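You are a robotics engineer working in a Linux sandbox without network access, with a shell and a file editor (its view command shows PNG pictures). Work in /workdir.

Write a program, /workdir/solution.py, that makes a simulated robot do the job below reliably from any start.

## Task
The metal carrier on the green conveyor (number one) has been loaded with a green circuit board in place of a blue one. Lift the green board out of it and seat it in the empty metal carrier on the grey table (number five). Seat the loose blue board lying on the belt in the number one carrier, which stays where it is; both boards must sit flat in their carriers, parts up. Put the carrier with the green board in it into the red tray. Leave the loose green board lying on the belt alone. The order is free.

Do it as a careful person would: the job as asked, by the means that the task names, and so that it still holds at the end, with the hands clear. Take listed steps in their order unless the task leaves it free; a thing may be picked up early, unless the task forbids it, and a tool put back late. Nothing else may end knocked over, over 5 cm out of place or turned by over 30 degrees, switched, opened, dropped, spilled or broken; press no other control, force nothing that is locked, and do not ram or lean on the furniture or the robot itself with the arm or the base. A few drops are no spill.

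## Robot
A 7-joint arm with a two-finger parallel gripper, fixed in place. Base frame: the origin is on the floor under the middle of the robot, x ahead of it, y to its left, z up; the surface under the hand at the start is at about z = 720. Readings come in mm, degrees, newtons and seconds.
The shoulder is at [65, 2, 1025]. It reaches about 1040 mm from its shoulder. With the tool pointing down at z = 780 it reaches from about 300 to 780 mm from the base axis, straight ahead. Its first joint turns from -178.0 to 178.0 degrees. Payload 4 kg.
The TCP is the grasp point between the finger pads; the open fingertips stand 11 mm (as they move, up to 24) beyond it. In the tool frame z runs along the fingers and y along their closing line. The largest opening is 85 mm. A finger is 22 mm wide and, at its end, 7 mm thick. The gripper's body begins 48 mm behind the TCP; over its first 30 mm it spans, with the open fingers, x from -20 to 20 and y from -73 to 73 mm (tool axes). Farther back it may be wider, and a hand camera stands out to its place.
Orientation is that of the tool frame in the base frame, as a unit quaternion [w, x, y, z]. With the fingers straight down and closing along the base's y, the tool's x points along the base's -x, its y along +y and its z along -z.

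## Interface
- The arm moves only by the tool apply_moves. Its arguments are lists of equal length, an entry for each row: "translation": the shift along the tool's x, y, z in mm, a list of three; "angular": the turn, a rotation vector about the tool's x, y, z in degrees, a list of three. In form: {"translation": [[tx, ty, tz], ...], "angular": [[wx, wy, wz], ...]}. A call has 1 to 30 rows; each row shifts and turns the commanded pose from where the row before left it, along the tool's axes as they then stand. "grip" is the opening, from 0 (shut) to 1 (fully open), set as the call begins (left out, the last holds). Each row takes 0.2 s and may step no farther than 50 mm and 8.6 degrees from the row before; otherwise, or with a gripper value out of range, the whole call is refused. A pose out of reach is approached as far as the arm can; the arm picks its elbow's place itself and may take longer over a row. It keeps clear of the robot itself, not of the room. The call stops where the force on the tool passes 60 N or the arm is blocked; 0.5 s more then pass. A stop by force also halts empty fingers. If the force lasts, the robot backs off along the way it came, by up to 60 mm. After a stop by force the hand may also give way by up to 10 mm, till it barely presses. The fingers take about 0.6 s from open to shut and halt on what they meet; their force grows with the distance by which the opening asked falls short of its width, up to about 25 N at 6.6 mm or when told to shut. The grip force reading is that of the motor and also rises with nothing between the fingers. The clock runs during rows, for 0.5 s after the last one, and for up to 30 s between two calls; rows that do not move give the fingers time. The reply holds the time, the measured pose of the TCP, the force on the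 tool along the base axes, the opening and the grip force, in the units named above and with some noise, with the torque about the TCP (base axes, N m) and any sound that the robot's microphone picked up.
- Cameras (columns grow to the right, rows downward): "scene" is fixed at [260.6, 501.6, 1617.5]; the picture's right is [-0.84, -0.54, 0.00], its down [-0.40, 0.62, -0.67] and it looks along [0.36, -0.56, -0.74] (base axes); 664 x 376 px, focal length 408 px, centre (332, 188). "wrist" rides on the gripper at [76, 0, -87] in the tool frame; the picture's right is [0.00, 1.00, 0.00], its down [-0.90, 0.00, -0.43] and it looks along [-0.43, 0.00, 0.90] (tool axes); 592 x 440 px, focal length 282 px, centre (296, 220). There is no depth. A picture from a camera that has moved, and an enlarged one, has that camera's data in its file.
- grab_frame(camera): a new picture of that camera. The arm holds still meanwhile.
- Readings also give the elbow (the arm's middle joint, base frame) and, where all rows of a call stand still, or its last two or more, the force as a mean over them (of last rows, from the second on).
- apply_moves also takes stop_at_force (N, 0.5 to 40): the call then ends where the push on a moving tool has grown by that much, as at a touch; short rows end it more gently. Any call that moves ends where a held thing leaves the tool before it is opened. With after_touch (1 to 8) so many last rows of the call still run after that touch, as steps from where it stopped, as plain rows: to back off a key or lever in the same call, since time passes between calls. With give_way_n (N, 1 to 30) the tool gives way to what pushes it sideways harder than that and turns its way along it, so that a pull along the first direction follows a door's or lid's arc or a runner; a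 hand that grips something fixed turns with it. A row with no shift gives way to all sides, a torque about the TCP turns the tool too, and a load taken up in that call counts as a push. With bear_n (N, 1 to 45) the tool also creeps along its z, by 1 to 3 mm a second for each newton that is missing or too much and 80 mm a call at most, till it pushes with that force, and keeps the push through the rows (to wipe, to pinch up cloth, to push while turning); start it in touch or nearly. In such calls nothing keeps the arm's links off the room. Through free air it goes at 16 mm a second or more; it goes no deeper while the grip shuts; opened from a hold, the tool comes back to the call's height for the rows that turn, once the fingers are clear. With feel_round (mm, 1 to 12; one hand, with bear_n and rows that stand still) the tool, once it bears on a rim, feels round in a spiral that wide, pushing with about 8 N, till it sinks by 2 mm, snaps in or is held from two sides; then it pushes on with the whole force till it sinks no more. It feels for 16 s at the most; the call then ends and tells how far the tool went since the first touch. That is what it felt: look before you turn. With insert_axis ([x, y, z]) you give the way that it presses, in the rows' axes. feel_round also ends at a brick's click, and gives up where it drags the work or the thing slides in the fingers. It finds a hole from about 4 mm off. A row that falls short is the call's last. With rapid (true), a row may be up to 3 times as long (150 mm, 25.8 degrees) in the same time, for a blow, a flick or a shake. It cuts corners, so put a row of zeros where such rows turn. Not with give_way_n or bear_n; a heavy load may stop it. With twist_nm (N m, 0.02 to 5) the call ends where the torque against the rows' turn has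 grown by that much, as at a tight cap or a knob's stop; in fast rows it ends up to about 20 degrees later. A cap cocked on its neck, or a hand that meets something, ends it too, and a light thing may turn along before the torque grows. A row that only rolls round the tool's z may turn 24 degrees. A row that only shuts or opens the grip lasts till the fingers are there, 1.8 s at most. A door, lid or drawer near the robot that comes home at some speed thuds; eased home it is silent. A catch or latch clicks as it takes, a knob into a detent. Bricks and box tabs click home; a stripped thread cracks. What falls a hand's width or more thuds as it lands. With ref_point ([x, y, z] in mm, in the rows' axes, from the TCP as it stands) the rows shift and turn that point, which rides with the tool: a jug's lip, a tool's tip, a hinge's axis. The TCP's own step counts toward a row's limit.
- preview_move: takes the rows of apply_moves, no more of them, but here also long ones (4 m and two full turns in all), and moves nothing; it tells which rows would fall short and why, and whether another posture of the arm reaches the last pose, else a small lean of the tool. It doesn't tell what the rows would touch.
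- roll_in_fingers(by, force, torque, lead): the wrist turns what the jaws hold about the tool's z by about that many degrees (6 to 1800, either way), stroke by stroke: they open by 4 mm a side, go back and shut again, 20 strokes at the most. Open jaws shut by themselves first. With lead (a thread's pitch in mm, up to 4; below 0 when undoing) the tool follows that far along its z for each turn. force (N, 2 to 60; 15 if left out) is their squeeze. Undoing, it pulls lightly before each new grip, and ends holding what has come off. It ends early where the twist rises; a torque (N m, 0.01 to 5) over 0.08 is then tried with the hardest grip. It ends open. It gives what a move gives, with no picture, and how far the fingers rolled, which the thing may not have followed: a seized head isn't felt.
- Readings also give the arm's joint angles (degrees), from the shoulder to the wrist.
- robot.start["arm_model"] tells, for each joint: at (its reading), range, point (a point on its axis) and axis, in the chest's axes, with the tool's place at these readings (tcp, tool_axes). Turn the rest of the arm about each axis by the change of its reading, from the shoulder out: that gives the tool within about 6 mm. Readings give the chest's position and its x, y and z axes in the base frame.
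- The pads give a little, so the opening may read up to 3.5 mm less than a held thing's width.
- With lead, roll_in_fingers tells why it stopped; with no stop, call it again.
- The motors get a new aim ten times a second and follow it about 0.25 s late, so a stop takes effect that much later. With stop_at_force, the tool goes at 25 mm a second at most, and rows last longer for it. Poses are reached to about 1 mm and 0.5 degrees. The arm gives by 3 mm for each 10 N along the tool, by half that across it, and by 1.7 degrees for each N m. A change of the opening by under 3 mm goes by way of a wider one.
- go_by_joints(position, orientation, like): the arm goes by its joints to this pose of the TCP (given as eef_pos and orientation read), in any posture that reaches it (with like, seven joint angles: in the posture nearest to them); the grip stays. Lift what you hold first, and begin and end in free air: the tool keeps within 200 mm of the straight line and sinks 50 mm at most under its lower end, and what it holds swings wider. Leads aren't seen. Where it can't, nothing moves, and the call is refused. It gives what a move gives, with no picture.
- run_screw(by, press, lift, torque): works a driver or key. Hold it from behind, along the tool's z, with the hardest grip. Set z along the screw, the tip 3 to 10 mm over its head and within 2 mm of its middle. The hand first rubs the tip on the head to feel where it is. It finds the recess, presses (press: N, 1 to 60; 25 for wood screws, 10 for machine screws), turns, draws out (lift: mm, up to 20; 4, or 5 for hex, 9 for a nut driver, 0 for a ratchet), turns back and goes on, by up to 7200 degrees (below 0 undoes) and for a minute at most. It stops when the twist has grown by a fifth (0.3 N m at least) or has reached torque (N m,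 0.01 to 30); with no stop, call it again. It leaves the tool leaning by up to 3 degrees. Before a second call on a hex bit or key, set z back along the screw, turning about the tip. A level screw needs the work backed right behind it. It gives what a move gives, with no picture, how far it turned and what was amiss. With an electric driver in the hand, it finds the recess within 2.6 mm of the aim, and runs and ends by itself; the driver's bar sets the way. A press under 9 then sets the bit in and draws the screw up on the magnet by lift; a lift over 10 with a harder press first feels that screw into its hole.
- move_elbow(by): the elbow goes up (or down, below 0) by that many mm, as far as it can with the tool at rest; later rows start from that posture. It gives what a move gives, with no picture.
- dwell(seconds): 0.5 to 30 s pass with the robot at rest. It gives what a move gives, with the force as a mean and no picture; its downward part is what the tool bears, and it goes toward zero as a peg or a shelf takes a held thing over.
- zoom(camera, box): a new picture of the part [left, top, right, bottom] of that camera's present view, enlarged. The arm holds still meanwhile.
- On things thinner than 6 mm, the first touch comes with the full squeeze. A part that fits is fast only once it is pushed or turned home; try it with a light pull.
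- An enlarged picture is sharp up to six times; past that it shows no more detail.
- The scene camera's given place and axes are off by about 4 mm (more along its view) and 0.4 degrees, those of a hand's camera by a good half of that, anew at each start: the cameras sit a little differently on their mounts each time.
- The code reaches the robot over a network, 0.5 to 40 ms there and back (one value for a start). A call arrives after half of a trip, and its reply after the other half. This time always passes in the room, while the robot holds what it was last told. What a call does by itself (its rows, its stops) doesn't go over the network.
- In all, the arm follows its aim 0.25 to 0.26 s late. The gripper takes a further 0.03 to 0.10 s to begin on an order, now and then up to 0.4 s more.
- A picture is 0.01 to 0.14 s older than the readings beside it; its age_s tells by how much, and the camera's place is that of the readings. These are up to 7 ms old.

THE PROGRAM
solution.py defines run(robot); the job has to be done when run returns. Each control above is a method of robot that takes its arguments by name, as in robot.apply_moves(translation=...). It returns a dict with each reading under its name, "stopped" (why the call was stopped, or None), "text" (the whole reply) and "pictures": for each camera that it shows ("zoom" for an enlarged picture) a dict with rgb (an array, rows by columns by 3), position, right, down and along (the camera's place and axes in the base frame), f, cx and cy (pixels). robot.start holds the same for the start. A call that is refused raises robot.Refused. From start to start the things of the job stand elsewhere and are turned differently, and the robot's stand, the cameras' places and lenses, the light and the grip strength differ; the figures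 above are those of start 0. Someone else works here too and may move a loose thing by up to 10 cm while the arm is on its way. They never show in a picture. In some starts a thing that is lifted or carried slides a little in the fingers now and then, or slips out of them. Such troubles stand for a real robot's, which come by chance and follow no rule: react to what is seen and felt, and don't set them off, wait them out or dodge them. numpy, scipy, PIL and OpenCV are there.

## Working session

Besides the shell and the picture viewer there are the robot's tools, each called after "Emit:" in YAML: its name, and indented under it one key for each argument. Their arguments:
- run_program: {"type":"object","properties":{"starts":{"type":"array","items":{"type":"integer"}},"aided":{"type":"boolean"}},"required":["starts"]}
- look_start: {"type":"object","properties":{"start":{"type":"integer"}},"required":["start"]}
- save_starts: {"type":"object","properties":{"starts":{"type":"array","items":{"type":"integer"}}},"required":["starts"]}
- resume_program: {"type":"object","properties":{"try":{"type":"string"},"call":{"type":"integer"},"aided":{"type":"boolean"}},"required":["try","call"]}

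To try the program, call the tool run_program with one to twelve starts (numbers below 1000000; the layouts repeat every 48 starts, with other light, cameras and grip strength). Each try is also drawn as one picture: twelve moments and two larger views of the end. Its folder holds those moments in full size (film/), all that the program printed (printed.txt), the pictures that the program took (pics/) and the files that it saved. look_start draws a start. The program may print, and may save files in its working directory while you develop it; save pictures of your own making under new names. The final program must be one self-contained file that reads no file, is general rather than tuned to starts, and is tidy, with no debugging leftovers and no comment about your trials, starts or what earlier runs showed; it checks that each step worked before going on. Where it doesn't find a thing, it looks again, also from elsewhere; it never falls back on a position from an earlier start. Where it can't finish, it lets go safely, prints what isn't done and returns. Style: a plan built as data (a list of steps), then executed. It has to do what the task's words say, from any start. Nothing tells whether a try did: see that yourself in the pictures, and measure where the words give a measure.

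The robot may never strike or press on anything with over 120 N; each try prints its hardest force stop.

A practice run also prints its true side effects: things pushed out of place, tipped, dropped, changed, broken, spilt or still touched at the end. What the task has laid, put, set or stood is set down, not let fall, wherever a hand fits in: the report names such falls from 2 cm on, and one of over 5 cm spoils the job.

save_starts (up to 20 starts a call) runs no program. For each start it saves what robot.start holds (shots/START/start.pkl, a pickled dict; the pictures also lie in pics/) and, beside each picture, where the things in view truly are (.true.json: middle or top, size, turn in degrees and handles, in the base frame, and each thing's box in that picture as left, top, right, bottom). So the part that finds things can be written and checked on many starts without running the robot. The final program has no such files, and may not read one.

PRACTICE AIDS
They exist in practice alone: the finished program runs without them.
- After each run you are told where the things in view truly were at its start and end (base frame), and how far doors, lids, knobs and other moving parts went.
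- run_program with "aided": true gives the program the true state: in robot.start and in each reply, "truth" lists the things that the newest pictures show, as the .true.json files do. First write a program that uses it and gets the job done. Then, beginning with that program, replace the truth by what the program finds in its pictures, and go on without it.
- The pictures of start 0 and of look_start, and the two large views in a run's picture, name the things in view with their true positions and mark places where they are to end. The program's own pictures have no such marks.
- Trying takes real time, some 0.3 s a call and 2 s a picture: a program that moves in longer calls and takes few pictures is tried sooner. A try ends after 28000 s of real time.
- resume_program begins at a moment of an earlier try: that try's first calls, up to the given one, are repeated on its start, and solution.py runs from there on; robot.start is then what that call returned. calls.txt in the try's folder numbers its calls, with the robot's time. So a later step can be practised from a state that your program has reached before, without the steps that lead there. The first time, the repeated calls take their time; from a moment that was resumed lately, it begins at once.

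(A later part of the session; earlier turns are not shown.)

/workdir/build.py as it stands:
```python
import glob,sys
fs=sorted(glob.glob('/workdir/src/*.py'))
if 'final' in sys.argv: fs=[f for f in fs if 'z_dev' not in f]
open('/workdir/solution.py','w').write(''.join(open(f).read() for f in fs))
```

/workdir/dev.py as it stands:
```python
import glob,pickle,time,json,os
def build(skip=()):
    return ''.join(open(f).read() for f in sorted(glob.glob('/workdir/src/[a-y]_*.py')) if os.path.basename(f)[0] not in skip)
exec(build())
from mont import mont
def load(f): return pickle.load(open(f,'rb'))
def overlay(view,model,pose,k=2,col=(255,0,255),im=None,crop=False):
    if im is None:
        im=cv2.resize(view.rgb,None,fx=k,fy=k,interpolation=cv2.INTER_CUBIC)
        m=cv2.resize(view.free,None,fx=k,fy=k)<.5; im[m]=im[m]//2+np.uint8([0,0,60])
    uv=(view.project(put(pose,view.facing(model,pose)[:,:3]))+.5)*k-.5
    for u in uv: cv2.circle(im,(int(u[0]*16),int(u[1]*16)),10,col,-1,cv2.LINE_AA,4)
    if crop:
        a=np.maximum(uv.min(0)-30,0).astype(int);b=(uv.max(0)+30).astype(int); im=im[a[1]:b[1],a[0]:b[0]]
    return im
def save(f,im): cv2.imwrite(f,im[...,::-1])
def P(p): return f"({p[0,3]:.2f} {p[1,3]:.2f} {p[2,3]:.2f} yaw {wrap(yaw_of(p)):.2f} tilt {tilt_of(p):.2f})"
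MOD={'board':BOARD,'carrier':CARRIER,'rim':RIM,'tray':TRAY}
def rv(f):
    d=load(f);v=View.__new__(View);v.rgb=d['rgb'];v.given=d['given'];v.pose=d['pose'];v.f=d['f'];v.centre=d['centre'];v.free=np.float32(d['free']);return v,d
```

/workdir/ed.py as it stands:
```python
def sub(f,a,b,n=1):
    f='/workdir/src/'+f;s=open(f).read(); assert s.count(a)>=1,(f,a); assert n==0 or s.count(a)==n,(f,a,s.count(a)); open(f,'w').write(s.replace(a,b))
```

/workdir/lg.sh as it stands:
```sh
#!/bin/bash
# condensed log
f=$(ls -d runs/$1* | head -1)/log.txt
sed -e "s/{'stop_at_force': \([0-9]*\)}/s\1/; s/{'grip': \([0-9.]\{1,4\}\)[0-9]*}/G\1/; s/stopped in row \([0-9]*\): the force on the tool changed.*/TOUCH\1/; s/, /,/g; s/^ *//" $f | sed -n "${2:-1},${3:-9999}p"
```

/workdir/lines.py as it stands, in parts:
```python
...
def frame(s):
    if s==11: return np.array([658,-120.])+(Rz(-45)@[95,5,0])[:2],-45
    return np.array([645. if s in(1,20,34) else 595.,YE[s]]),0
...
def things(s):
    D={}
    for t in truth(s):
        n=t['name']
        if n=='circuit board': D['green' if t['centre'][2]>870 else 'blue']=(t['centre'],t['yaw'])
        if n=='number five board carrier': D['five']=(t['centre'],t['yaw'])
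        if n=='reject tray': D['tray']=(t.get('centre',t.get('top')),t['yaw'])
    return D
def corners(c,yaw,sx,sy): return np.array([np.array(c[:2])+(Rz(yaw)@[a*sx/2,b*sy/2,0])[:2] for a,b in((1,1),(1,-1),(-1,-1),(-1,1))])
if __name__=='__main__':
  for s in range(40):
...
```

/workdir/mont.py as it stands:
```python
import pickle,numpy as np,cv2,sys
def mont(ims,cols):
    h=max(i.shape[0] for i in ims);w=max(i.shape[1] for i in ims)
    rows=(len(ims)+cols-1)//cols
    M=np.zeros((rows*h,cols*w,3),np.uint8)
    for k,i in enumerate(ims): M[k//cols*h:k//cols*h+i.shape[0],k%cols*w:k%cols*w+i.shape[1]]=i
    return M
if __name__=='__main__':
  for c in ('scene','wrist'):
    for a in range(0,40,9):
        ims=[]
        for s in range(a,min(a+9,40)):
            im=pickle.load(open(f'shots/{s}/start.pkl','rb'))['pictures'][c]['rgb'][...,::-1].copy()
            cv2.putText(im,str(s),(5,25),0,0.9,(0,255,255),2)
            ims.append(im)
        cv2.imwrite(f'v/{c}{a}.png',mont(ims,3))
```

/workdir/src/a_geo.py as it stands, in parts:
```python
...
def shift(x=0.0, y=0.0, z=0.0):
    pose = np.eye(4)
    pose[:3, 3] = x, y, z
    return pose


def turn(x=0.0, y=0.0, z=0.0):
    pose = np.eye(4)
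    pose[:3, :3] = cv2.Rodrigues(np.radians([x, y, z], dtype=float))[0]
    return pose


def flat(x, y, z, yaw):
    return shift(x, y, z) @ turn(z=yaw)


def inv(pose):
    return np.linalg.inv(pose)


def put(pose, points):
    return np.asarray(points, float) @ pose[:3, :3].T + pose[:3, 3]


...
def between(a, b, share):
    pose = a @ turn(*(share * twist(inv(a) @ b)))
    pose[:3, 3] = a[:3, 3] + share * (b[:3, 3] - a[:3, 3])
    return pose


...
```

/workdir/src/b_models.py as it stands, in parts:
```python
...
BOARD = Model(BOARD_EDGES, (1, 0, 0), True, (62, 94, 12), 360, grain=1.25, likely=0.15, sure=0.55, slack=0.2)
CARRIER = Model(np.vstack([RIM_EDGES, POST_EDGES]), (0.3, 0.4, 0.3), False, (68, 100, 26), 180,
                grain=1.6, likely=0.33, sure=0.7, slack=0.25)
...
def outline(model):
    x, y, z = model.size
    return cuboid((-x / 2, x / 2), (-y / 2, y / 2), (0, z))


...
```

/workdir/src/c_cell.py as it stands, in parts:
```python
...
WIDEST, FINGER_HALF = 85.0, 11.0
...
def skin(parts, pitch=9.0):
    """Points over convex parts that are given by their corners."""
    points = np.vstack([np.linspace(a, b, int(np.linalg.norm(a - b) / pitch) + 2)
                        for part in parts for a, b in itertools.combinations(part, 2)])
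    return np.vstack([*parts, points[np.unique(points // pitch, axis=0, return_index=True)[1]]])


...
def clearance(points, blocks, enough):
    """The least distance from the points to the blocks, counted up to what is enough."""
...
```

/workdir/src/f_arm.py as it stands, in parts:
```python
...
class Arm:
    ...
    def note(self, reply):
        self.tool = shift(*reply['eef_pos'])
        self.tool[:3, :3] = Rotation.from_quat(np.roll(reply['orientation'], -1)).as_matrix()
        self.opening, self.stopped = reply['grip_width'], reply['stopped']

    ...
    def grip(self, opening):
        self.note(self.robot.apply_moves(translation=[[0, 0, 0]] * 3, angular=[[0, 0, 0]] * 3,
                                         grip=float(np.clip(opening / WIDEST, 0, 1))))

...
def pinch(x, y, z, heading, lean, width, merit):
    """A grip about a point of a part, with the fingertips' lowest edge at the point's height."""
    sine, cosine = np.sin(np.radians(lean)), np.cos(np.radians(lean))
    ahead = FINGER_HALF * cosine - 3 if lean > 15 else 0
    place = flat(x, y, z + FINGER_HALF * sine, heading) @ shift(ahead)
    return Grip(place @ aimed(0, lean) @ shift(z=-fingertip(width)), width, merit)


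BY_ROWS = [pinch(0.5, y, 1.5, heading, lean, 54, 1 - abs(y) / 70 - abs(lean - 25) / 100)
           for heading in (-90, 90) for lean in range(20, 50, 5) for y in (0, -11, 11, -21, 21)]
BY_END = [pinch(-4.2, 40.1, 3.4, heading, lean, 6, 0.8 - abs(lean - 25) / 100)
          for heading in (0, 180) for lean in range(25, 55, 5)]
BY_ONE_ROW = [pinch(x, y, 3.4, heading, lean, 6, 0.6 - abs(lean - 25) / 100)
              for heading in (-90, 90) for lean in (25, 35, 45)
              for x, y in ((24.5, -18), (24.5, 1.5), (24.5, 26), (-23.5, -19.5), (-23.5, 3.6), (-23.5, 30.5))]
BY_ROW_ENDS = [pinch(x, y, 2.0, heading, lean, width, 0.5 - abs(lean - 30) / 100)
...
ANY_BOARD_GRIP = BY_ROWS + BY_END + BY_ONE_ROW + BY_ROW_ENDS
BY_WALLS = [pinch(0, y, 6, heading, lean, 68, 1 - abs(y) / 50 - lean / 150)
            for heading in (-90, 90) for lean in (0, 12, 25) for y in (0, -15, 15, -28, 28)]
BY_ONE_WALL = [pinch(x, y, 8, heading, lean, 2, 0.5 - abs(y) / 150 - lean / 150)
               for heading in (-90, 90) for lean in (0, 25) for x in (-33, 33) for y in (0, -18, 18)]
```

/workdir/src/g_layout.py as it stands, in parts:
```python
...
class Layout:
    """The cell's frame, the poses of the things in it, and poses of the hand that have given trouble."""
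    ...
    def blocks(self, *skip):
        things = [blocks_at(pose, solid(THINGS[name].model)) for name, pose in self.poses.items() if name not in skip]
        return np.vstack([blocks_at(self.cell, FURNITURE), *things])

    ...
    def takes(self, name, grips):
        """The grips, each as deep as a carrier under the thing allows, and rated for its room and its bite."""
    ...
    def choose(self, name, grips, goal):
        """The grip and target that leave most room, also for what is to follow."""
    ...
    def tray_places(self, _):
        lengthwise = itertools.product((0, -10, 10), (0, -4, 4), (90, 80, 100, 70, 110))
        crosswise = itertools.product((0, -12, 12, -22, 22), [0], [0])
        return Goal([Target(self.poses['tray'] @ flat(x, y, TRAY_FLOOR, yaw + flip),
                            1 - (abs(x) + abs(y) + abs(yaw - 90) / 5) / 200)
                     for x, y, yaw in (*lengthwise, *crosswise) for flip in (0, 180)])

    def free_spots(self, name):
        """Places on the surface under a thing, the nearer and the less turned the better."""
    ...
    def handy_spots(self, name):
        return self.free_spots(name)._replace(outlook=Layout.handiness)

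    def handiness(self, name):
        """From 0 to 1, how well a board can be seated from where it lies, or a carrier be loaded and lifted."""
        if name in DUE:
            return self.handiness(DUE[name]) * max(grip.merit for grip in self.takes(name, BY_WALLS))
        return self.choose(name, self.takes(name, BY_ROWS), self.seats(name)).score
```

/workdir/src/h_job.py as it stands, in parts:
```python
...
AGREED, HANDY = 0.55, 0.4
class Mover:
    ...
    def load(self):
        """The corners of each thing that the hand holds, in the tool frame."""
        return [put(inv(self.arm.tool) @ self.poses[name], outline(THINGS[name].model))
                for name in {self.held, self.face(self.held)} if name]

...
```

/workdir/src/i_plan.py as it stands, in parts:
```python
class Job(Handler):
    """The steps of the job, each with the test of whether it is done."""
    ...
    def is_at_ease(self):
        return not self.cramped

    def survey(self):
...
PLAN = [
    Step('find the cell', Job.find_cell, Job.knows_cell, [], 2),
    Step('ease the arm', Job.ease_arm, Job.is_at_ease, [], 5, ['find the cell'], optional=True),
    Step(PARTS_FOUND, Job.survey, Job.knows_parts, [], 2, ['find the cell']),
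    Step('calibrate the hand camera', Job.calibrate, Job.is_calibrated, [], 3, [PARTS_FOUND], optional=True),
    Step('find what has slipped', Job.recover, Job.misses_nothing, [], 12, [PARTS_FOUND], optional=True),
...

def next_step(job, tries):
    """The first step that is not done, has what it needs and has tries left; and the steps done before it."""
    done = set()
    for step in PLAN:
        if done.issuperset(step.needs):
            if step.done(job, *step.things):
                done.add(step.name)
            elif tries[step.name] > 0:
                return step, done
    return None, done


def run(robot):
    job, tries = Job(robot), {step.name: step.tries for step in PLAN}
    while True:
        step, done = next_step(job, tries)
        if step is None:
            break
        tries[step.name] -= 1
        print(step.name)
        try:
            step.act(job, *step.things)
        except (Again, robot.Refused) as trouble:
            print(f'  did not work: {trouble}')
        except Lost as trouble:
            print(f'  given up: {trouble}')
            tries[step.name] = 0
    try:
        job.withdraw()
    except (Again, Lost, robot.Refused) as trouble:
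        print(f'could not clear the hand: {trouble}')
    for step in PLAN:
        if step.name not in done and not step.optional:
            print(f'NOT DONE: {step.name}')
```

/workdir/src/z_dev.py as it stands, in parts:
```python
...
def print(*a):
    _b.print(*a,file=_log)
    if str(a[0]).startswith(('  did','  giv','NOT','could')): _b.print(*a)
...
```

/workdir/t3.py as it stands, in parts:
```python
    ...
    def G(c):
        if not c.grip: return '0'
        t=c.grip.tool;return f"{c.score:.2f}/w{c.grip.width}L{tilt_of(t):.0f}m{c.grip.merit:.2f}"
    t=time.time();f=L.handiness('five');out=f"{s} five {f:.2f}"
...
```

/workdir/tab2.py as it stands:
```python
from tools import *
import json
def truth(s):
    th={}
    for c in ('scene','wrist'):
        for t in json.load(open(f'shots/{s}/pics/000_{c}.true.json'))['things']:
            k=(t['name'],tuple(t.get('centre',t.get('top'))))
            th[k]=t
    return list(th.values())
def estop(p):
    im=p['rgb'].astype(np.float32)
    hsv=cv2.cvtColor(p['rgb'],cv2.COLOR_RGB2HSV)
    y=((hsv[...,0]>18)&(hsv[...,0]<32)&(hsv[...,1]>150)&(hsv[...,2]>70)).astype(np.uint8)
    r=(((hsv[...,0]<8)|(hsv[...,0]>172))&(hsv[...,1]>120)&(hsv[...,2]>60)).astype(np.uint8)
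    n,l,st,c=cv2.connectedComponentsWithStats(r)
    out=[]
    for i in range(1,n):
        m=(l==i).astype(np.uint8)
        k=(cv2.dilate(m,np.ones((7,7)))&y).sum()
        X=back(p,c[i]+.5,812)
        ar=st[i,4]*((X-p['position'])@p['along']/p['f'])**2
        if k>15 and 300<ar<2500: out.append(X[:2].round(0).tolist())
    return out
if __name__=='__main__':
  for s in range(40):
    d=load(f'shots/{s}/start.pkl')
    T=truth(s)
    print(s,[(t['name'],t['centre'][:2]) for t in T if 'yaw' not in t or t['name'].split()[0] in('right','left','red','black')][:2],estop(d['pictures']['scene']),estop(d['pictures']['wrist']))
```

```bash
cd /workdir && cat > t5.py <<'E'
from dev import *
import lines,sys,multiprocessing as mp,collections
def layout(s):
    o,a=lines.frame(s);D=lines.things(s);L=Layout(flat(*o,0,a),{})
    for n,z in (('green',873),('blue',851),('five',720),('tray',720)): L.poses[n]=flat(*D[n][0][:2],z,D[n][1])
    L.poses['one']=L.poses['green']@shift(z=-23)
    return L
def leaning(r,base,sx,sy,h,floor,inside=False):
    side=r.integers(4);d=(sx,sy)[side%2]/2;along=(sy,sx)[side%2]/2
    f=base@turn(z=90*side)@shift(d,r.uniform(-along,along)*(0.4 if inside else 1),h)@turn(z=r.uniform(-10,10)+180*inside)
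    k=r.integers(4);w=(62,94)[k%2];L=w-r.uniform(3,12)
    t=np.degrees(np.arcsin((h-floor)/L))
    return f@turn(y=t)@shift(L-w/2)@turn(z=90*k)
def case(i):
    r=np.random.default_rng(i);s=int(r.integers(40));L=layout(s);kind=KINDS[i%len(KINDS)];name='green'
    for _ in range(200):
        if kind=='five': p=leaning(r,L.poses['five'],68,100,26,1)
        if kind=='one':
            L.poses['five']=L.poses['five'];name='blue';p=leaning(r,L.poses['one'],68,100,26,1);L.poses['green']=L.poses['five']@shift(z=23)
        if kind=='tray': p=leaning(r,L.poses['tray'],160,120,35,1)
        if kind=='intray': p=leaning(r,L.poses['tray'],160,120,35,5,True)
        if kind=='flat': p=L.cell@flat(r.uniform(-230,-30),(inv(L.cell)@L.poses['five'])[1,3]+r.uniform(-150,150),721,r.uniform(0,360))
        if kind=='ontop':
            p=L.poses['five']@flat(r.uniform(-22,22),r.uniform(-30,30),26,r.normal(0,15)+180*r.integers(2))@turn(r.normal(0,3),r.normal(0,5));break
        skip=[name]+[k for k,v in {'five':'five','one':'one','tray':'tray'}.items() if kind in (v,'in'+v)]
        if clearance(put(p,skin([outline(BOARD)],5)),L.blocks(*skip),5)>1: break
    L.poses[name]=p;t=time.time()
    h=L.handiness(name);c=None
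    if h<=HANDY: c=L.choose(name,L.takes(name,ANY_BOARD_GRIP),L.handy_spots(name))
    return kind,i,s,h,(c.score if c else 1),(f"w{c.grip.width}" if c and c.grip else ''),P(p),time.time()-t
KINDS=['five','five','one','tray','intray','flat','ontop']
if __name__=='__main__':
    ids=range(int(sys.argv[1])) if len(sys.argv)==2 else map(int,sys.argv[1:])
    with mp.Pool(2) as pool: R=pool.map(case,ids,1)
    for k in dict.fromkeys(KINDS):
        x=[r for r in R if r[0]==k]
        if x: print(k,len(x),'ok',sum(max(r[3],r[4])>0 for r in x),'good',sum(max(r[3],r[4])>0.1 for r in x),'tmax',round(max(r[7] for r in x)),collections.Counter(r[5] for r in x).most_common())
    print('FAIL',[(r[0],r[1]) for r in R if max(r[3],r[4])==0])
E
OMP_NUM_THREADS=1 OPENBLAS_NUM_THREADS=1 timeout 560 python3 t5.py 140
```

```text
five 40 ok 36 good 33 tmax 17 [('w6', 22), ('', 17), ('w54', 1)]
one 20 ok 20 good 20 tmax 3 [('w6', 17), ('w71', 3)]
tray 20 ok 17 good 16 tmax 48 [('', 13), ('w6', 7)]
intray 20 ok 19 good 16 tmax 62 [('', 13), ('w54', 4), ('w6', 3)]
flat 20 ok 20 good 18 tmax 16 [('w6', 12), ('', 8)]
ontop 20 ok 20 good 19 tmax 49 [('', 13), ('w6', 6), ('w54', 1)]
FAIL [('intray', 4), ('five', 14), ('tray', 17), ('five', 56), ('five', 71), ('five', 77), ('tray', 108), ('tray', 136)]
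```

```bash
cd /workdir && python3 - <<'E'
from ed import sub
sub('f_arm.py','''    ahead = FINGER_HALF * cosine - 3 if lean > 15 else 0
    place = flat(x, y, z + FINGER_HALF * sine, heading) @ shift(ahead)''','''    ahead = np.sign(lean) * (FINGER_HALF * cosine - 3) if abs(lean) > 15 else 0
    place = flat(x, y, z + FINGER_HALF * abs(sine), heading) @ shift(ahead)''')
sub('f_arm.py','''          for heading in (0, 180) for lean in range(25, 55, 5)]''','''          for heading in (0, 180) for lean in (-40, -30, -20, -10, 0, 10, *range(20, 55, 5))]''')
sub('f_arm.py','''              for heading in (-90, 90) for lean in (25, 35, 45)
              for x, y in ((24.5, -18), (24.5, 1.5), (24.5, 26), (-23.5, -19.5), (-23.5, 3.6), (-23.5, 30.5))]''','''              for heading in (-90, 90) for lean in (-20, -5, 10, 25, 35, 45)
              for x, y in ((24.5, -17), (24.5, 1.5), (24.5, 26), (-23.5, -19.5), (-23.5, 3.6))]''')
E
OMP_NUM_THREADS=1 OPENBLAS_NUM_THREADS=1 timeout 560 python3 t5.py 140
```

```text
five 40 ok 39 good 36 tmax 15 [('w6', 25), ('', 14), ('w54', 1)]
one 20 ok 20 good 20 tmax 3 [('w6', 17), ('w71', 3)]
tray 20 ok 20 good 18 tmax 28 [('', 10), ('w6', 9), ('w70', 1)]
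intray 20 ok 20 good 17 tmax 35 [('', 12), ('w6', 4), ('w54', 4)]
flat 20 ok 20 good 19 tmax 16 [('w6', 12), ('', 8)]
ontop 20 ok 20 good 19 tmax 50 [('', 13), ('w6', 6), ('w54', 1)]
FAIL [('five', 71)]
```

```bash
cd /workdir && cat > t6.py <<'E'
from t5 import *
import t5
# start 21 pose
L=layout(21);v,d=rv('runs/016_start21/L16.pkl');L.poses['green']=d['res']
c=L.choose('green',L.takes('green',ANY_BOARD_GRIP),L.handy_spots('green'));print(c.score,c.grip.width,c.grip.merit,P(L.poses['green']@c.grip.tool),P(c.target))
with mp.Pool(2) as pool: R=pool.map(case,range(140),1)
for r in R:
    if max(r[3],r[4])<=0.1: print(r[0],r[1],r[2],f"{r[3]:.2f} {r[4]:.2f}",r[5],r[6],(inv(layout(r[2]).cell)@shift(*map(float,r[6][1:].split()[:3])))[:2,3].round())
E
OMP_NUM_THREADS=1 OPENBLAS_NUM_THREADS=1 timeout 560 python3 t6.py
```

```text
0.22190129206112702 6 0.25 (406.84 -24.44 762.70 yaw -172.78 tilt 0.78) (445.00 35.00 721.00 yaw 15.00 tilt 0.00)
five 14 6 0.00 0.01 w6 (364.22 -33.89 734.79 yaw -61.95 tilt 17.06) [-231. -169.]
ontop 27 0 0.04 0.03 w54 (521.50 158.74 746.00 yaw 129.79 tilt 2.73) [ -74. -326.]
intray 46 20 0.00 0.05 w54 (559.67 -77.05 743.38 yaw 152.45 tilt 36.37) [ -85. -462.]
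intray 60 6 0.05 0.04 w54 (440.51 -316.69 741.94 yaw -41.91 tilt 21.13) [-154. -452.]
five 71 38 0.00 0.00  (368.02 63.09 734.18 yaw -101.78 tilt 16.28) [-227. -172.]
five 77 2 0.00 0.04 w6 (385.67 26.30 734.33 yaw 121.88 tilt 16.48) [-209. -359.]
five 92 17 0.01 0.07 w6 (378.53 -48.02 733.96 yaw -43.99 tilt 16.01) [-216. -183.]
flat 96 33 0.03 0.04 w6 (527.99 20.44 721.00 yaw 49.21 tilt 0.00) [ -67. -215.]
tray 108 0 0.00 0.00 w6 (391.39 -158.36 739.54 yaw 177.36 tilt 36.74) [-204. -643.]
intray 123 0 0.00 0.02 w6 (483.95 -91.39 740.77 yaw -0.59 tilt 19.60) [-111. -576.]
tray 136 39 0.00 0.09 w6 (378.07 -114.73 740.40 yaw 107.08 tilt 24.38) [-217. -350.]
```

```bash
cd /workdir && python3 - <<'E'
from ed import sub
sub('f_arm.py','''BY_WALLS = [pinch(0, y, 6, heading, lean, 68, 1 - abs(y) / 50 - lean / 150)
            for heading in (-90, 90) for lean in (0, 12, 25) for y in (0, -15, 15, -28, 28)]''','''BY_WALLS = [pinch(0, y, 6, heading, lean, 68, (1 - abs(y) / 50 - abs(lean) / 150) * (1 if lean >= 0 else 0.4))
            for heading in (-90, 90) for lean in (-25, -12, 0, 12, 25) for y in (0, -15, 15, -28, 28)]''')
sub('f_arm.py','''        self.opening, self.stopped = reply['grip_width'], reply['stopped']''','''        self.opening, self.joints, self.stopped = reply['grip_width'], reply['joint angles'], reply['stopped']''')
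sub('i_plan.py','''        return not self.cramped
''','''        return not self.cramped and bool(self.held or self.inspected or np.abs(self.arm.joints).max() < 145)
''')
sub('i_plan.py','''Job.is_at_ease, [], 5,''','''Job.is_at_ease, [], 12,''')
sub('i_plan.py','''def next_step(job, tries):
    """The first step that is not done, has what it needs and has tries left; and the steps done before it."""''','''def next_step(job, tries, stuck):
    """The first step that is not done, has what it needs and is worth a try; and the steps done before it."""''')
sub('i_plan.py','''            elif tries[step.name] > 0:''','''            elif tries[step.name] > 0 and step.name not in stuck:''')
sub('i_plan.py','''    job, tries = Job(robot), {step.name: step.tries for step in PLAN}
    while True:
        step, done = next_step(job, tries)''','''    job, tries, stuck = Job(robot), {step.name: step.tries for step in PLAN}, set()
    while True:
        step, done = next_step(job, tries, stuck)''')
sub('i_plan.py','''            step.act(job, *step.things)
''','''            step.act(job, *step.things)
            stuck.clear()
''')
sub('i_plan.py','''            print(f'  given up: {trouble}')
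            tries[step.name] = 0''','''            print(f'  given up for now: {trouble}')
            stuck.add(step.name)''')
E
cat > t7.py <<'E'
from t5 import *
def lean2(r,base,inside):
    side=r.integers(4);d=(160,120)[side%2]/2;along=(120,160)[side%2]/2;floor=4 if inside else 0
    f=base@turn(z=90*side)@shift(d-2*inside,r.uniform(-along,along)*(0.3 if inside else 1),35)@turn(z=r.uniform(-10,10)+180*inside)
    k=r.integers(4);w=(68,100)[k%2];L=w-r.uniform(3,w*0.3)
    return f@turn(y=np.degrees(np.arcsin((35-floor)/L)))@shift(L-w/2)@turn(z=90*k)
def case2(i):
    r=np.random.default_rng(i);s=int(r.integers(40));L=layout(s);kind=['out','in','flat'][i%3]
    for _ in range(200):
        p=lean2(r,L.poses['tray'],kind=='in')
        if kind=='flat': p=between(L.poses['five'],L.poses['tray'],r.uniform(0,0.8))@flat(r.normal(0,15),r.normal(0,15),0,r.uniform(0,360))
        if clearance(put(p,skin([outline(CARRIER)],5)),L.blocks('five',*(['tray'] if kind!='flat' else [])),5)>1: break
    L.poses['five']=p;L.poses['green']=p@shift(z=23);t=time.time()
    c=L.choose('five',L.takes('five',BY_WALLS),L.tray_places('five'));b=o=None
    if c.score==0:
        b=L.choose('green',L.takes('green',BY_ROWS),L.free_spots('green')).score
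        o=L.choose('five',L.takes('five',BY_ONE_WALL),L.free_spots('five')).score
    return kind,i,s,round(c.score,2),b,o,P(p),round(time.time()-t)
with mp.Pool(2) as pool: R=pool.map(case2,range(90),1)
print(collections.Counter((r[0],r[3]>0) for r in R))
for r in R:
    if r[3]==0: print(r)
E
OMP_NUM_THREADS=1 OPENBLAS_NUM_THREADS=1 timeout 560 python3 t7.py
```

```text
Counter({('flat', np.True_): 29, ('in', np.True_): 28, ('out', np.True_): 16, ('out', False): 14, ('in', np.False_): 2, ('flat', False): 1})
('out', 0, 34, 0.0, np.float64(0.15945428315169544), np.float64(0.22648787351978986), '(446.47 -47.05 743.40 yaw -112.18 tilt 43.50)', 0)
('out', 6, 17, 0.0, np.float64(0.5116870531640737), np.float64(0.311699359173429), '(465.80 -191.94 744.89 yaw -93.62 tilt 47.05)', 1)
('out', 9, 16, 0.0, np.float64(0.823265448979411), np.float64(0.2518976178517208), '(400.43 -119.60 742.65 yaw 77.06 tilt 41.77)', 1)
('out', 15, 37, 0.0, np.float64(0.518469604614688), np.float64(0.12432167975919524), '(389.71 -395.58 741.62 yaw 117.89 tilt 39.47)', 1)
('out', 18, 35, 0.0, np.float64(0.005151919820041902), 0.0, '(526.21 -424.71 740.98 yaw 108.89 tilt 38.10)', 1)
('out', 24, 15, 0.0, 0.0, 0.0, '(453.59 -83.35 741.56 yaw 175.49 tilt 39.36)', 0)
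('out', 27, 0, 0.0, np.float64(0.8679801953637377), np.float64(0.2778865497994375), '(485.75 -41.06 744.39 yaw -92.58 tilt 45.83)', 1)
('out', 30, 4, 0.0, 0.0, 0.0, '(523.00 -263.33 743.16 yaw 137.85 tilt 42.94)', 0)
('out', 36, 15, 0.0, 0.0, np.float64(0.45577358623684466), '(547.67 -2.16 742.28 yaw 1.88 tilt 26.46)', 0)
('out', 48, 5, 0.0, 0.0, np.float64(0.27539749238636513), '(449.30 -237.39 742.18 yaw 91.28 tilt 40.72)', 0)
('in', 61, 16, np.float64(0.0), None, None, '(450.44 -16.94 742.35 yaw 78.42 tilt 32.65)', 0)
('out', 66, 37, 0.0, np.float64(0.7580756841180022), np.float64(0.21309611271783704), '(418.88 -523.20 740.96 yaw 22.46 tilt 38.06)', 1)
('in', 67, 31, np.float64(0.0), None, None, '(541.81 -319.52 743.31 yaw 23.28 tilt 34.60)', 0)
('flat', 68, 19, 0.0, np.float64(0.5772602553204563), np.float64(0.37386007188823084), '(507.41 -246.54 720.00 yaw 105.63 tilt 0.00)', 1)
('out', 72, 38, 0.0, 0.0, 0.0, '(368.47 -72.40 742.65 yaw 176.63 tilt 41.76)', 0)
('out', 78, 29, 0.0, 0.0, 0.0, '(425.25 -64.53 740.33 yaw 168.36 tilt 36.73)', 0)
('out', 87, 24, 0.0, np.float64(0.8448035564636674), np.float64(0.24332386235220047), '(366.91 -347.09 742.76 yaw 58.78 tilt 42.02)', 1)
```

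```bash
cd /workdir && python3 build.py && python3 -c "import solution" && echo ok
```

```text
ok
```

Emit:
run_program:
  starts: [21,26,27,28,29,30,31]

```text
start 21: the program ran to its end; ended at 470 s after 186 calls; force stops 0; side effects: none; picture: runs/017_start21/film.png
truly, at the start (base frame, mm): circuit board middle [853.0, -57.0, 878.0], turned -90.0 degrees; seat of the number five carrier top [483.0, -93.0, 743.0], turned 7.0 degrees; circuit board middle [869.0, 237.0, 857.0], turned 156.0 degrees; seat of the number one carrier top [853.0, -57.0, 873.0], turned -90.0 degrees; number five board carrier middle [483.0, -93.0, 733.0], turned 7.0 degrees; reject tray top [452.0, -325.0, 723.0], turned 123.0 degrees
truly, at the end (base frame, mm): circuit board middle [484.0, -21.0, 726.0], turned 94.0 degrees; seat of the number five carrier top [494.0, -166.0, 743.0], turned 16.0 degrees; circuit board middle [851.0, -59.0, 878.0], turned 91.0 degrees; seat of the number one carrier top [851.0, -60.0, 873.0], turned -89.0 degrees; number five board carrier middle [494.0, -166.0, 733.0], turned 16.0 degrees; reject tray top [452.0, -325.0, 723.0], turned 123.0 degrees; right near clamp jaw middle [739.0, -315.0, 870.0], slid to 0.3 (shut 0.0, open 60.0); right switch lead middle [674.0, -333.0, 853.0]; right cylinder cable middle [682.0, -291.0, 851.0]; circuit board middle [832.0, -384.0, 857.0], turned -82.0 degrees; right far clamp jaw middle [938.0, -472.0, 870.0], slid to 0.0 (shut 0.0, open 55.0); right amplifier lead middle [686.0, -157.0, 814.0]; number one board carrier middle [851.0, -60.0, 863.0], turned -89.0 degrees
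truly, parts that move: black stop button slides from 0 (shut) to 5 (open) mm: -0 at the start, -0 to -0 on the way, -0 at the end; green start button slides from 0 (shut) to 5 (open) mm: -0 at the start, -0 to -0 on the way, -0 at the end; red emergency stop slides from 0 (shut) to 8 (open) mm: 0 at the start, 0 to 0 on the way, 0 at the end; left near clamp jaw slides from 0 (shut) to 60 (open) mm: 0.3 at the start, 0.3 to 0.3 on the way, 0.3 at the end; right near clamp jaw slides from 0 (shut) to 60 (open) mm: 0.3 at the start, 0.3 to 0.3 on the way, 0.3 at the end; left far clamp jaw slides from 0 (shut) to 55 (open) mm: 0 at the start, 0 to 0 on the way, 0 at the end; right far clamp jaw slides from 0 (shut) to 55 (open) mm: 0 at the start, 0 to 0 on the way, 0 at the end; station selector turns from 0 (shut) to 120 (open) degrees: 60 at the start, 60 to 60 on the way, 60 at the end
  did not work: the green board slipped out of the fingers
  given up for now: the green board is nowhere to be seen
  given up for now: the green board is nowhere to be seen
NOT DONE: seat the green board in carrier five
NOT DONE: put carrier five into the red tray
NOT DONE: inspect the work

start 26: the program ran to its end; ended at 262 s after 135 calls; force stops 0; side effects: none; picture: runs/017_start26/film.png
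truly, at the start (base frame, mm): circuit board middle [853.0, -154.0, 878.0], turned -90.0 degrees; seat of the number five carrier top [526.0, -52.0, 743.0], turned 8.0 degrees; circuit board middle [850.0, 170.0, 857.0], turned 9.0 degrees; seat of the number one carrier top [853.0, -154.0, 873.0], turned -90.0 degrees; number five board carrier middle [526.0, -52.0, 733.0], turned 8.0 degrees; reject tray top [470.0, -227.0, 723.0], turned -102.0 degrees; station selector middle [500.0, 355.0, 784.0], turned to 60.0 degrees (shut 0.0, open 120.0); green start button middle [500.0, 290.0, 779.0], slid to -0.0 (shut 0.0, open 5.0); black stop button middle [500.0, 230.0, 779.0], slid to -0.0 (shut 0.0, open 5.0); speed dial middle [500.0, 425.0, 784.0], turned to 60.0 degrees (shut 0.0, open 120.0); red emergency stop middle [595.0, 235.0, 799.0], slid to 0.0 (shut 0.0, open 8.0); direction switch middle [500.0, 495.0, 784.0], turned to 90.0 degrees (shut 0.0, open 90.0); left cylinder cable middle [682.0, 209.0, 851.0]; left switch lead middle [674.0, 167.0, 853.0]; left amplifier lead middle [686.0, 343.0, 814.0]; main switch middle [500.0, 565.0, 784.0], turned to 90.0 degrees (shut 0.0, open 90.0)
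truly, at the end (base frame, mm): circuit board middle [470.0, -228.0, 752.0], turned 158.0 degrees; seat of the number five carrier top [471.0, -228.0, 747.0], turned -23.0 degrees; circuit board middle [853.0, -154.0, 878.0], turned 90.0 degrees; seat of the number one carrier top [852.0, -155.0, 873.0], turned -90.0 degrees; number five board carrier middle [471.0, -228.0, 737.0], turned -23.0 degrees; reject tray top [470.0, -227.0, 723.0], turned -102.0 degrees; number one board carrier middle [852.0, -155.0, 863.0], turned -90.0 degrees; right near clamp jaw middle [739.0, -315.0, 870.0], slid to 0.3 (shut 0.0, open 60.0); right amplifier lead middle [686.0, -157.0, 814.0]; right cylinder cable middle [682.0, -291.0, 851.0]; left far clamp jaw middle [938.0, 28.0, 870.0], slid to 0.0 (shut 0.0, open 55.0); right switch lead middle [674.0, -333.0, 853.0]; right fibre loop middle [690.0, -390.0, 829.0]; circuit board middle [832.0, -481.0, 857.0], turned -82.0 degrees; left near clamp jaw middle [739.0, 185.0, 870.0], slid to 0.3 (shut 0.0, open 60.0); right far clamp jaw middle [938.0, -472.0, 870.0], slid to 0.0 (shut 0.0, open 55.0)
truly, parts that move: station selector turns from 0 (shut) to 120 (open) degrees: 60 at the start, 60 to 60 on the way, 60 at the end; green start button slides from 0 (shut) to 5 (open) mm: -0 at the start, -0 to -0 on the way, -0 at the end; black stop button slides from 0 (shut) to 5 (open) mm: -0 at the start, -0 to -0 on the way, -0 at the end; speed dial turns from 0 (shut) to 120 (open) degrees: 60 at the start, 60 to 60 on the way, 60 at the end; red emergency stop slides from 0 (shut) to 8 (open) mm: 0 at the start, 0 to 0 on the way, 0 at the end; direction switch turns from 0 (shut) to 90 (open) degrees: 90 at the start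, 90 to 90 on the way, 90 at the end; main switch turns from 0 (shut) to 90 (open) degrees: 90 at the start, 90 to 90 on the way, 90 at the end; left near clamp jaw slides from 0 (shut) to 60 (open) mm: 0.3 at the start, 0.3 to 0.3 on the way, 0.3 at the end

start 27: the program ran to its end; ended at 254 s after 116 calls; force stops 0; side effects: none; picture: runs/017_start27/film.png
truly, at the start (base frame, mm): circuit board middle [853.0, -296.0, 878.0], turned -90.0 degrees; seat of the number five carrier top [457.0, -15.0, 743.0], turned -49.0 degrees; circuit board middle [892.0, 84.0, 857.0], turned 56.0 degrees; seat of the number one carrier top [853.0, -296.0, 873.0], turned -90.0 degrees; number five board carrier middle [457.0, -15.0, 733.0], turned -49.0 degrees; reject tray top [505.0, -234.0, 723.0], turned -111.0 degrees; black stop button middle [500.0, 130.0, 779.0], slid to -0.0 (shut 0.0, open 5.0); green start button middle [500.0, 190.0, 779.0], slid to -0.0 (shut 0.0, open 5.0); left switch lead middle [674.0, 67.0, 853.0]; red emergency stop middle [595.0, 135.0, 799.0], slid to 0.0 (shut 0.0, open 8.0); left cylinder cable middle [682.0, 109.0, 851.0]; station selector middle [500.0, 255.0, 784.0], turned to 60.0 degrees (shut 0.0, open 120.0)
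truly, at the end (base frame, mm): circuit board middle [506.0, -235.0, 752.0], turned -31.0 degrees; seat of the number five carrier top [505.0, -236.0, 747.0], turned -31.0 degrees; circuit board middle [851.0, -290.0, 878.0], turned 90.0 degrees; seat of the number one carrier top [851.0, -289.0, 873.0], turned -90.0 degrees; number five board carrier middle [505.0, -236.0, 737.0], turned -31.0 degrees; reject tray top [505.0, -234.0, 723.0], turned -111.0 degrees; number one board carrier middle [851.0, -289.0, 863.0], turned -90.0 degrees; right near clamp jaw middle [739.0, -415.0, 870.0], slid to 0.3 (shut 0.0, open 60.0); right amplifier lead middle [686.0, -257.0, 814.0]; right switch lead middle [674.0, -433.0, 853.0]; left far clamp jaw middle [938.0, -72.0, 870.0], slid to 0.0 (shut 0.0, open 55.0); right far clamp jaw middle [938.0, -572.0, 870.0], slid to 0.0 (shut 0.0, open 55.0); circuit board middle [832.0, -623.0, 857.0], turned -82.0 degrees; left near clamp jaw middle [739.0, 85.0, 870.0], slid to 0.3 (shut 0.0, open 60.0); left switch lead middle [674.0, 67.0, 853.0]; reject tray middle [505.0, -234.0, 737.0], turned -111.0 degrees
truly, parts that move: black stop button slides from 0 (shut) to 5 (open) mm: -0 at the start, -0 to -0 on the way, -0 at the end; green start button slides from 0 (shut) to 5 (open) mm: -0 at the start, -0 to -0 on the way, -0 at the end; red emergency stop slides from 0 (shut) to 8 (open) mm: 0 at the start, 0 to 0 on the way, 0 at the end; station selector turns from 0 (shut) to 120 (open) degrees: 60 at the start, 60 to 60 on the way, 60 at the end; left near clamp jaw slides from 0 (shut) to 60 (open) mm: 0.3 at the start, 0.3 to 0.3 on the way, 0.3 at the end; right near clamp jaw slides from 0 (shut) to 60 (open)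 mm: 0.3 at the start, 0.3 to 0.3 on the way, 0.3 at the end; left far clamp jaw slides from 0 (shut) to 55 (open) mm: 0 at the start, 0 to 0 on the way, 0 at the end; right far clamp jaw slides from 0 (shut) to 55 (open) mm: 0 at the start, 0 to 0 on the way, 0 at the end

start 28: the program ran to its end; ended at 4 s after 2 calls; force stops 0; side effects: none; picture: runs/017_start28/film.png
truly, at the start (base frame, mm): circuit board middle [853.0, -65.0, 878.0], turned -90.0 degrees; seat of the number five carrier top [485.0, 318.0, 743.0], turned 120.0 degrees; circuit board middle [849.0, 74.0, 857.0], turned 12.0 degrees; seat of the number one carrier top [853.0, -65.0, 873.0], turned -90.0 degrees; number five board carrier middle [485.0, 318.0, 733.0], turned 120.0 degrees; reject tray top [472.0, -219.0, 723.0], turned 176.0 degrees; right switch lead middle [674.0, -133.0, 853.0]; right cylinder cable middle [682.0, -91.0, 851.0]
truly, at the end (base frame, mm): circuit board middle [853.0, -65.0, 878.0], turned -90.0 degrees; seat of the number five carrier top [485.0, 318.0, 743.0], turned 120.0 degrees; circuit board middle [849.0, 74.0, 857.0], turned 12.0 degrees; seat of the number one carrier top [853.0, -65.0, 873.0], turned -90.0 degrees; number five board carrier middle [485.0, 318.0, 733.0], turned 120.0 degrees; reject tray top [472.0, -219.0, 723.0], turned 176.0 degrees; right cylinder cable middle [682.0, -91.0, 851.0]; right switch lead middle [674.0, -133.0, 853.0]
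  did not work: the arm fell short
  did not work: the arm fell short
NOT DONE: find the cell
NOT DONE: find the parts
NOT DONE: seat the green board in carrier five
NOT DONE: put carrier five into the red tray
NOT DONE: seat the blue board in carrier one
NOT DONE: inspect the work

start 29: the program ran to its end; ended at 206 s after 128 calls; force stops 0; side effects: none; picture: runs/017_start29/film.png
truly, at the start (base frame, mm): circuit board middle [853.0, -3.0, 878.0], turned -90.0 degrees; seat of the number five carrier top [505.0, 174.0, 743.0], turned -60.0 degrees; circuit board middle [800.0, 276.0, 857.0], turned 155.0 degrees; seat of the number one carrier top [853.0, -3.0, 873.0], turned -90.0 degrees; number five board carrier middle [505.0, 174.0, 733.0], turned -60.0 degrees; reject tray top [517.0, -16.0, 723.0], turned 78.0 degrees; reject tray middle [517.0, -16.0, 737.0], turned 78.0 degrees
truly, at the end (base frame, mm): circuit board middle [517.0, -16.0, 752.0], turned 177.0 degrees; seat of the number five carrier top [517.0, -15.0, 747.0], turned 177.0 degrees; circuit board middle [830.0, 209.0, 857.0], turned 150.0 degrees; number five board carrier middle [517.0, -15.0, 737.0], turned 177.0 degrees; reject tray top [517.0, -16.0, 723.0], turned 78.0 degrees; left far clamp jaw middle [939.0, 228.0, 870.0], slid to 0.0 (shut 0.0, open 55.0); left fibre loop middle [689.0, 311.0, 830.0]; number one board carrier middle [853.0, -3.0, 863.0], turned -90.0 degrees; left near clamp jaw middle [739.0, 385.0, 870.0], slid to 0.3 (shut 0.0, open 60.0); right amplifier lead middle [686.0, 43.0, 814.0]; left switch lead middle [674.0, 367.0, 853.0]; right cylinder cable middle [682.0, -91.0, 851.0]; right switch lead middle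 [674.0, -133.0, 853.0]; reject tray middle [517.0, -16.0, 737.0], turned 78.0 degrees
truly, parts that move: right near clamp jaw slides from 0 (shut) to 60 (open) mm: 0.3 at the start, 0.3 to 0.3 on the way, 0.3 at the end; left far clamp jaw slides from 0 (shut) to 55 (open) mm: 0 at the start, 0 to 0 on the way, 0 at the end; right far clamp jaw slides from 0 (shut) to 55 (open) mm: 0 at the start, 0 to 0 on the way, 0 at the end; left near clamp jaw slides from 0 (shut) to 60 (open) mm: 0.3 at the start, 0.3 to 0.3 on the way, 0.3 at the end
  did not work: the arm fell short
  did not work: it found no way there; nothing moved
  did not work: it found no way there; nothing moved
  did not work: it found no way there; nothing moved
  did not work: it found no way there; nothing moved
  did not work: it found no way there; nothing moved
  did not work: it found no way there; nothing moved
  did not work: it found no way there; nothing moved
  did not work: it found no way there; nothing moved
  did not work: it found no way there; nothing moved
  did not work: it found no way there; nothing moved
  did not work: it found no way there; nothing moved
  did not work: the arm fell short
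  did not work: the arm fell short
  did not work: the arm fell short
  did not work: the arm fell short
  did not work: the arm fell short
  did not work: the arm fell short
  did not work: the arm fell short
  did not work: the arm fell short
  did not work: the arm fell short
  did not work: the arm fell short
  did not work: the arm fell short
  did not work: the arm fell short
  did not work: the arm fell short
could not clear the hand: the arm fell short
NOT DONE: seat the blue board in carrier one
NOT DONE: inspect the work

start 30: the program ran to its end; ended at 181 s after 95 calls; force stops 0; side effects: none; picture: runs/017_start30/film.png
truly, at the start (base frame, mm): circuit board middle [853.0, -73.0, 878.0], turned -90.0 degrees; seat of the number five carrier top [512.0, 159.0, 743.0], turned 20.0 degrees; circuit board middle [828.0, 34.0, 857.0], turned 74.0 degrees; seat of the number one carrier top [853.0, -73.0, 873.0], turned -90.0 degrees; number five board carrier middle [512.0, 159.0, 733.0], turned 20.0 degrees; reject tray top [455.0, -82.0, 723.0], turned 151.0 degrees
truly, at the end (base frame, mm): circuit board middle [455.0, -82.0, 752.0], turned 51.0 degrees; seat of the number five carrier top [454.0, -82.0, 747.0], turned -129.0 degrees; circuit board middle [852.0, -73.0, 878.0], turned 90.0 degrees; seat of the number one carrier top [851.0, -72.0, 873.0], turned -90.0 degrees; number five board carrier middle [454.0, -82.0, 737.0], turned -129.0 degrees; reject tray top [455.0, -82.0, 723.0], turned 151.0 degrees; number one board carrier middle [851.0, -72.0, 863.0], turned -90.0 degrees; right near clamp jaw middle [739.0, -115.0, 870.0], slid to 0.3 (shut 0.0, open 60.0); right cylinder cable middle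 [682.0, -91.0, 851.0]; right switch lead middle [674.0, -133.0, 853.0]; right amplifier lead middle [686.0, 43.0, 814.0]; right far clamp jaw middle [938.0, -272.0, 870.0], slid to 0.0 (shut 0.0, open 55.0); left far clamp jaw middle [939.0, 228.0, 870.0], slid to 0.0 (shut 0.0, open 55.0); circuit board middle [832.0, -400.0, 857.0], turned -82.0 degrees
truly, parts that move: right near clamp jaw slides from 0 (shut) to 60 (open) mm: 0.3 at the start, 0.3 to 0.3 on the way, 0.3 at the end; left far clamp jaw slides from 0 (shut) to 55 (open) mm: 0 at the start, 0 to 0 on the way, 0 at the end; right far clamp jaw slides from 0 (shut) to 55 (open) mm: 0 at the start, 0 to 0 on the way, 0 at the end

start 31: the program ran to its end; ended at 194 s after 99 calls; force stops 0; side effects: none; picture: runs/017_start31/film.png
truly, at the start (base frame, mm): circuit board middle [853.0, -175.0, 878.0], turned -90.0 degrees; seat of the number five carrier top [482.0, 13.0, 744.0], turned 144.0 degrees; circuit board middle [878.0, 68.0, 857.0], turned 76.0 degrees; seat of the number one carrier top [853.0, -175.0, 873.0], turned -90.0 degrees; number five board carrier middle [482.0, 13.0, 734.0], turned 144.0 degrees; reject tray top [497.0, -319.0, 723.0], turned -67.0 degrees; black stop button middle [500.0, 130.0, 779.0], slid to -0.0 (shut 0.0, open 5.0); green start button middle [500.0, 190.0, 779.0], slid to -0.0 (shut 0.0, open 5.0); left switch lead middle [674.0, 67.0, 853.0]; red emergency stop middle [595.0, 135.0, 799.0], slid to 0.0 (shut 0.0, open 8.0); left cylinder cable middle [682.0, 109.0, 851.0]; station selector middle [500.0, 255.0, 784.0], turned to 60.0 degrees (shut 0.0, open 120.0); left fibre loop middle [689.0, 11.0, 830.0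]; left second amplifier lead middle [691.0, -67.0, 846.0]
truly, at the end (base frame, mm): circuit board middle [497.0, -319.0, 752.0], turned -167.0 degrees; seat of the number five carrier top [497.0, -319.0, 747.0], turned 14.0 degrees; circuit board middle [852.0, -176.0, 878.0], turned 90.0 degrees; seat of the number one carrier top [852.0, -175.0, 873.0], turned -90.0 degrees; number five board carrier middle [497.0, -319.0, 737.0], turned 14.0 degrees; reject tray top [497.0, -319.0, 723.0], turned -67.0 degrees; number one board carrier middle [852.0, -175.0, 863.0], turned -90.0 degrees; left far clamp jaw middle [938.0, -72.0, 870.0], slid to 0.0 (shut 0.0, open 55.0); left second amplifier lead middle [691.0, -67.0, 846.0]; right amplifier lead middle [686.0, -257.0, 814.0]; right near clamp jaw middle [739.0, -415.0, 870.0], slid to 0.3 (shut 0.0, open 60.0); right cylinder cable middle [682.0, -391.0, 851.0]; left near clamp jaw middle [739.0, 85.0, 870.0], slid to 0.3 (shut 0.0, open 60.0); circuit board middle [832.0, -502.0, 857.0], turned -82.0 degrees; red emergency stop middle [595.0, 135.0, 799.0], slid to 0.0 (shut 0.0, open 8.0)
truly, parts that move: black stop button slides from 0 (shut) to 5 (open) mm: -0 at the start, -0 to -0 on the way, -0 at the end; green start button slides from 0 (shut) to 5 (open) mm: -0 at the start, -0 to -0 on the way, -0 at the end; red emergency stop slides from 0 (shut) to 8 (open) mm: 0 at the start, 0 to 0 on the way, 0 at the end; station selector turns from 0 (shut) to 120 (open) degrees: 60 at the start, 60 to 60 on the way, 60 at the end; left near clamp jaw slides from 0 (shut) to 60 (open) mm: 0.3 at the start, 0.3 to 0.3 on the way, 0.3 at the end; left far clamp jaw slides from 0 (shut) to 55 (open)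 mm: 0 at the start, 0 to 0 on the way, 0 at the end; right near clamp jaw slides from 0 (shut) to 60 (open) mm: 0.3 at the start, 0.3 to 0.3 on the way, 0.3 at the end; right far clamp jaw slides from 0 (shut) to 55 (open) mm: 0 at the start, 0 to 0 on the way, 0 at the end
  did not work: carrier five has moved
```

```bash
cd /workdir && cat runs/017_start28/log.txt | cut -c1-330 | head; python3 -c "
import pickle;s=pickle.load(open('shots/28/start.pkl','rb'));print(s['eef_pos'],s['joint angles']);print([j['range'] for j in s['arm_model']['joints']] if 'joints' in s['arm_model'] else s['arm_model'])" | cut -c1-600; echo; ./lg.sh 017_start29 | grep -v '^sweep' | grep -B16 -A3 -m1 'fell short' | cut -c1-190; ./lg.sh 017_start29 | grep -A8 -m1 'no way there' | cut -c1-190 | tail -4
```

```text
find the cell
    #1 t3 n7  [366.7, -20.1, 1144.6] F[-1.1, 0.3, -1.2] g85.4 q[-3, -1, 1, 89, 0, 92, -176]  out of reach, approached as far as the arm can: row 4 (row 4: joint 7 at its end (1 is at the shoulder); short by 32.0 mm and 0.0 degrees)
  did not work: the arm fell short
find the cell
    #2 t4 n7  [366.8, -20.1, 1144.5] F[-0.2, -0.5, -0.5] g85.4 q[-3, -1, 1, 89, 0, 92, -176]  out of reach, approached as far as the arm can: row 1 (row 1: joint 7 at its end (1 is at the shoulder); short by 9.0 mm and 0.0 degrees)
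  did not work: the arm fell short
NOT DONE: find the cell
NOT DONE: find the parts
NOT DONE: seat the green board in carrier five
NOT DONE: put carrier five into the red tray
[368.0, -79.8, 1145.4] [-8.1, 0.3, 6.7, 88.0, 0.0, 91.7, -165.2]
{'at': [-8.09, 0.31, 6.7, 87.95, -0.04, 91.74, -165.21], 'range': [[-175.0, 175.0], [-126.0, 126.0], [-175.0, 175.0], [2.0, 145.0], [-175.0, 175.0], [-117.0, 117.0], [-175.0, 175.0]], 'point': [[60.0, 0.0, -128.4], [59.2, -5.3, 0.0], [59.5, -11.8, 210.4], [62.2, -5.8, 420.8], [265.3, -52.8, 427.1], [367.7, -79.7, 430.3], [367.7, -79.5, 262.9]], 'axis': [[0.0, 0.0, 1.0], [0.1407, 0.99, 0.0], [-0.0053, 0.0008, -1.0], [0.2554, 0.9668, -0.0006], [-0.9664, 0.2552, -0.0304], [0.2553, 0.9669, 0.0001], [0.0, -0.0001, 1.0]], 'slides': [False, False, False, False, False, False, False], 'tcp': [367.7, -7

L15 board q0.77 (505.3 174.5 743.1 y-59.7 t0.1) from (505.2 174.5 743.1 y-59.6 t0.1) s3.2
L16 rim q0.91 (505.7 173.8 720.0 y-59.6 t0.0) from (505.3 174.5 720.0 y-59.7 t0.0) s2.9
put carrier five into the red tray
PICK five w68 m0.92 at (505.3 174.5 720.0 y-59.7 t0.0) tips 6.0 tool (502.3 172.7 745.0 y-149.7 t12.0)
#41 t86 n3 G1.0 [489.7,164.4,829.5] F[-0.4,0.4,1.0] g85.5 q[-7,33,-32,127,-83,-12,98]  
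#42 t88 n6  [495.5,171.1,834.6] F[0.6,0.1,-0.3] g85.5 q[-12,40,-47,111,-130,-36,145]  
L17 board q0.85 (505.4 174.4 743.0 y-59.7 t0.1) from (505.3 174.5 743.0 y-59.7 t0.0) s3.3
#44 t89 n3 G0.96 [495.5,171.0,834.7] F[-0.2,-0.6,0.1] g82.3 q[-12,40,-47,111,-130,-36,145]  
#45 t91 n5  [501.5,172.3,781.4] F[0.0,0.3,0.9] g82.3 q[-7,45,-40,112,-122,-30,138]  
#46 t92 n7 s5 [502.2,172.2,758.2] F[-0.3,0.2,-0.3] g82.3 q[-4,47,-36,113,-118,-26,134]  
#47 t94 n5 s5 [502.5,172.3,743.9] F[-0.3,0.2,-0.7] g82.3 q[-3,49,-34,113,-115,-24,133]  
#48 t95 n1 s5 [502.5,172.3,743.8] F[0.0,-0.1,0.1] g82.3 q[-3,49,-34,113,-115,-24,133]  
#49 t96 n1 s5 [502.5,172.2,745.2] F[0.4,0.6,0.2] g82.3 q[-3,48,-34,113,-116,-25,132]  
#50 t97 n3 G0.0 [502.5,172.3,745.2] F[-0.1,0.0,0.3] g67.8 q[-3,48,-34,113,-116,-25,132]  
#51 t99 n7  [502.3,172.5,755.0] F[-0.1,-1.5,-0.8] g67.8 q[-4,47,-35,113,-118,-26,134]  
#52 t103 n13  [511.8,19.8,814.9] F[0.3,1.0,-0.1] g67.8 q[-40,100,-118,109,-87,-108,175]  out of reach,approached as far as the arm can: row 9 (row 9: joint 7 at its end (1 is at the shoulder
did not work: the arm fell short
ease the arm
#53 t107 n21  [513.3,22.5,1034.4] F[0.0,0.4,-1.2] g67.8 q[-36,76,-131,89,-106,-118,175]  out of reach,approached as far as the arm can: row 17 (row 17: joint 6,7 at its end (1 is at the shou
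did not work: it found no way there; nothing moved
#57 t109 n3  [510.9,23.9,1056.9] F[-0.9,0.3,-0.8] g67.8 q[-36,73,-131,87,-108,-118,176]  out of reach,approached as far as the arm can: row 2 (row 2: joint 6,7 at its end (1 is at the should
did not work: it found no way there; nothing moved
ease the arm
#59 t110 n2  [509.5,25.4,1068.3] F[-0.3,0.2,-0.4] g67.8 q[-36,71,-131,86,-109,-118,175]  
```

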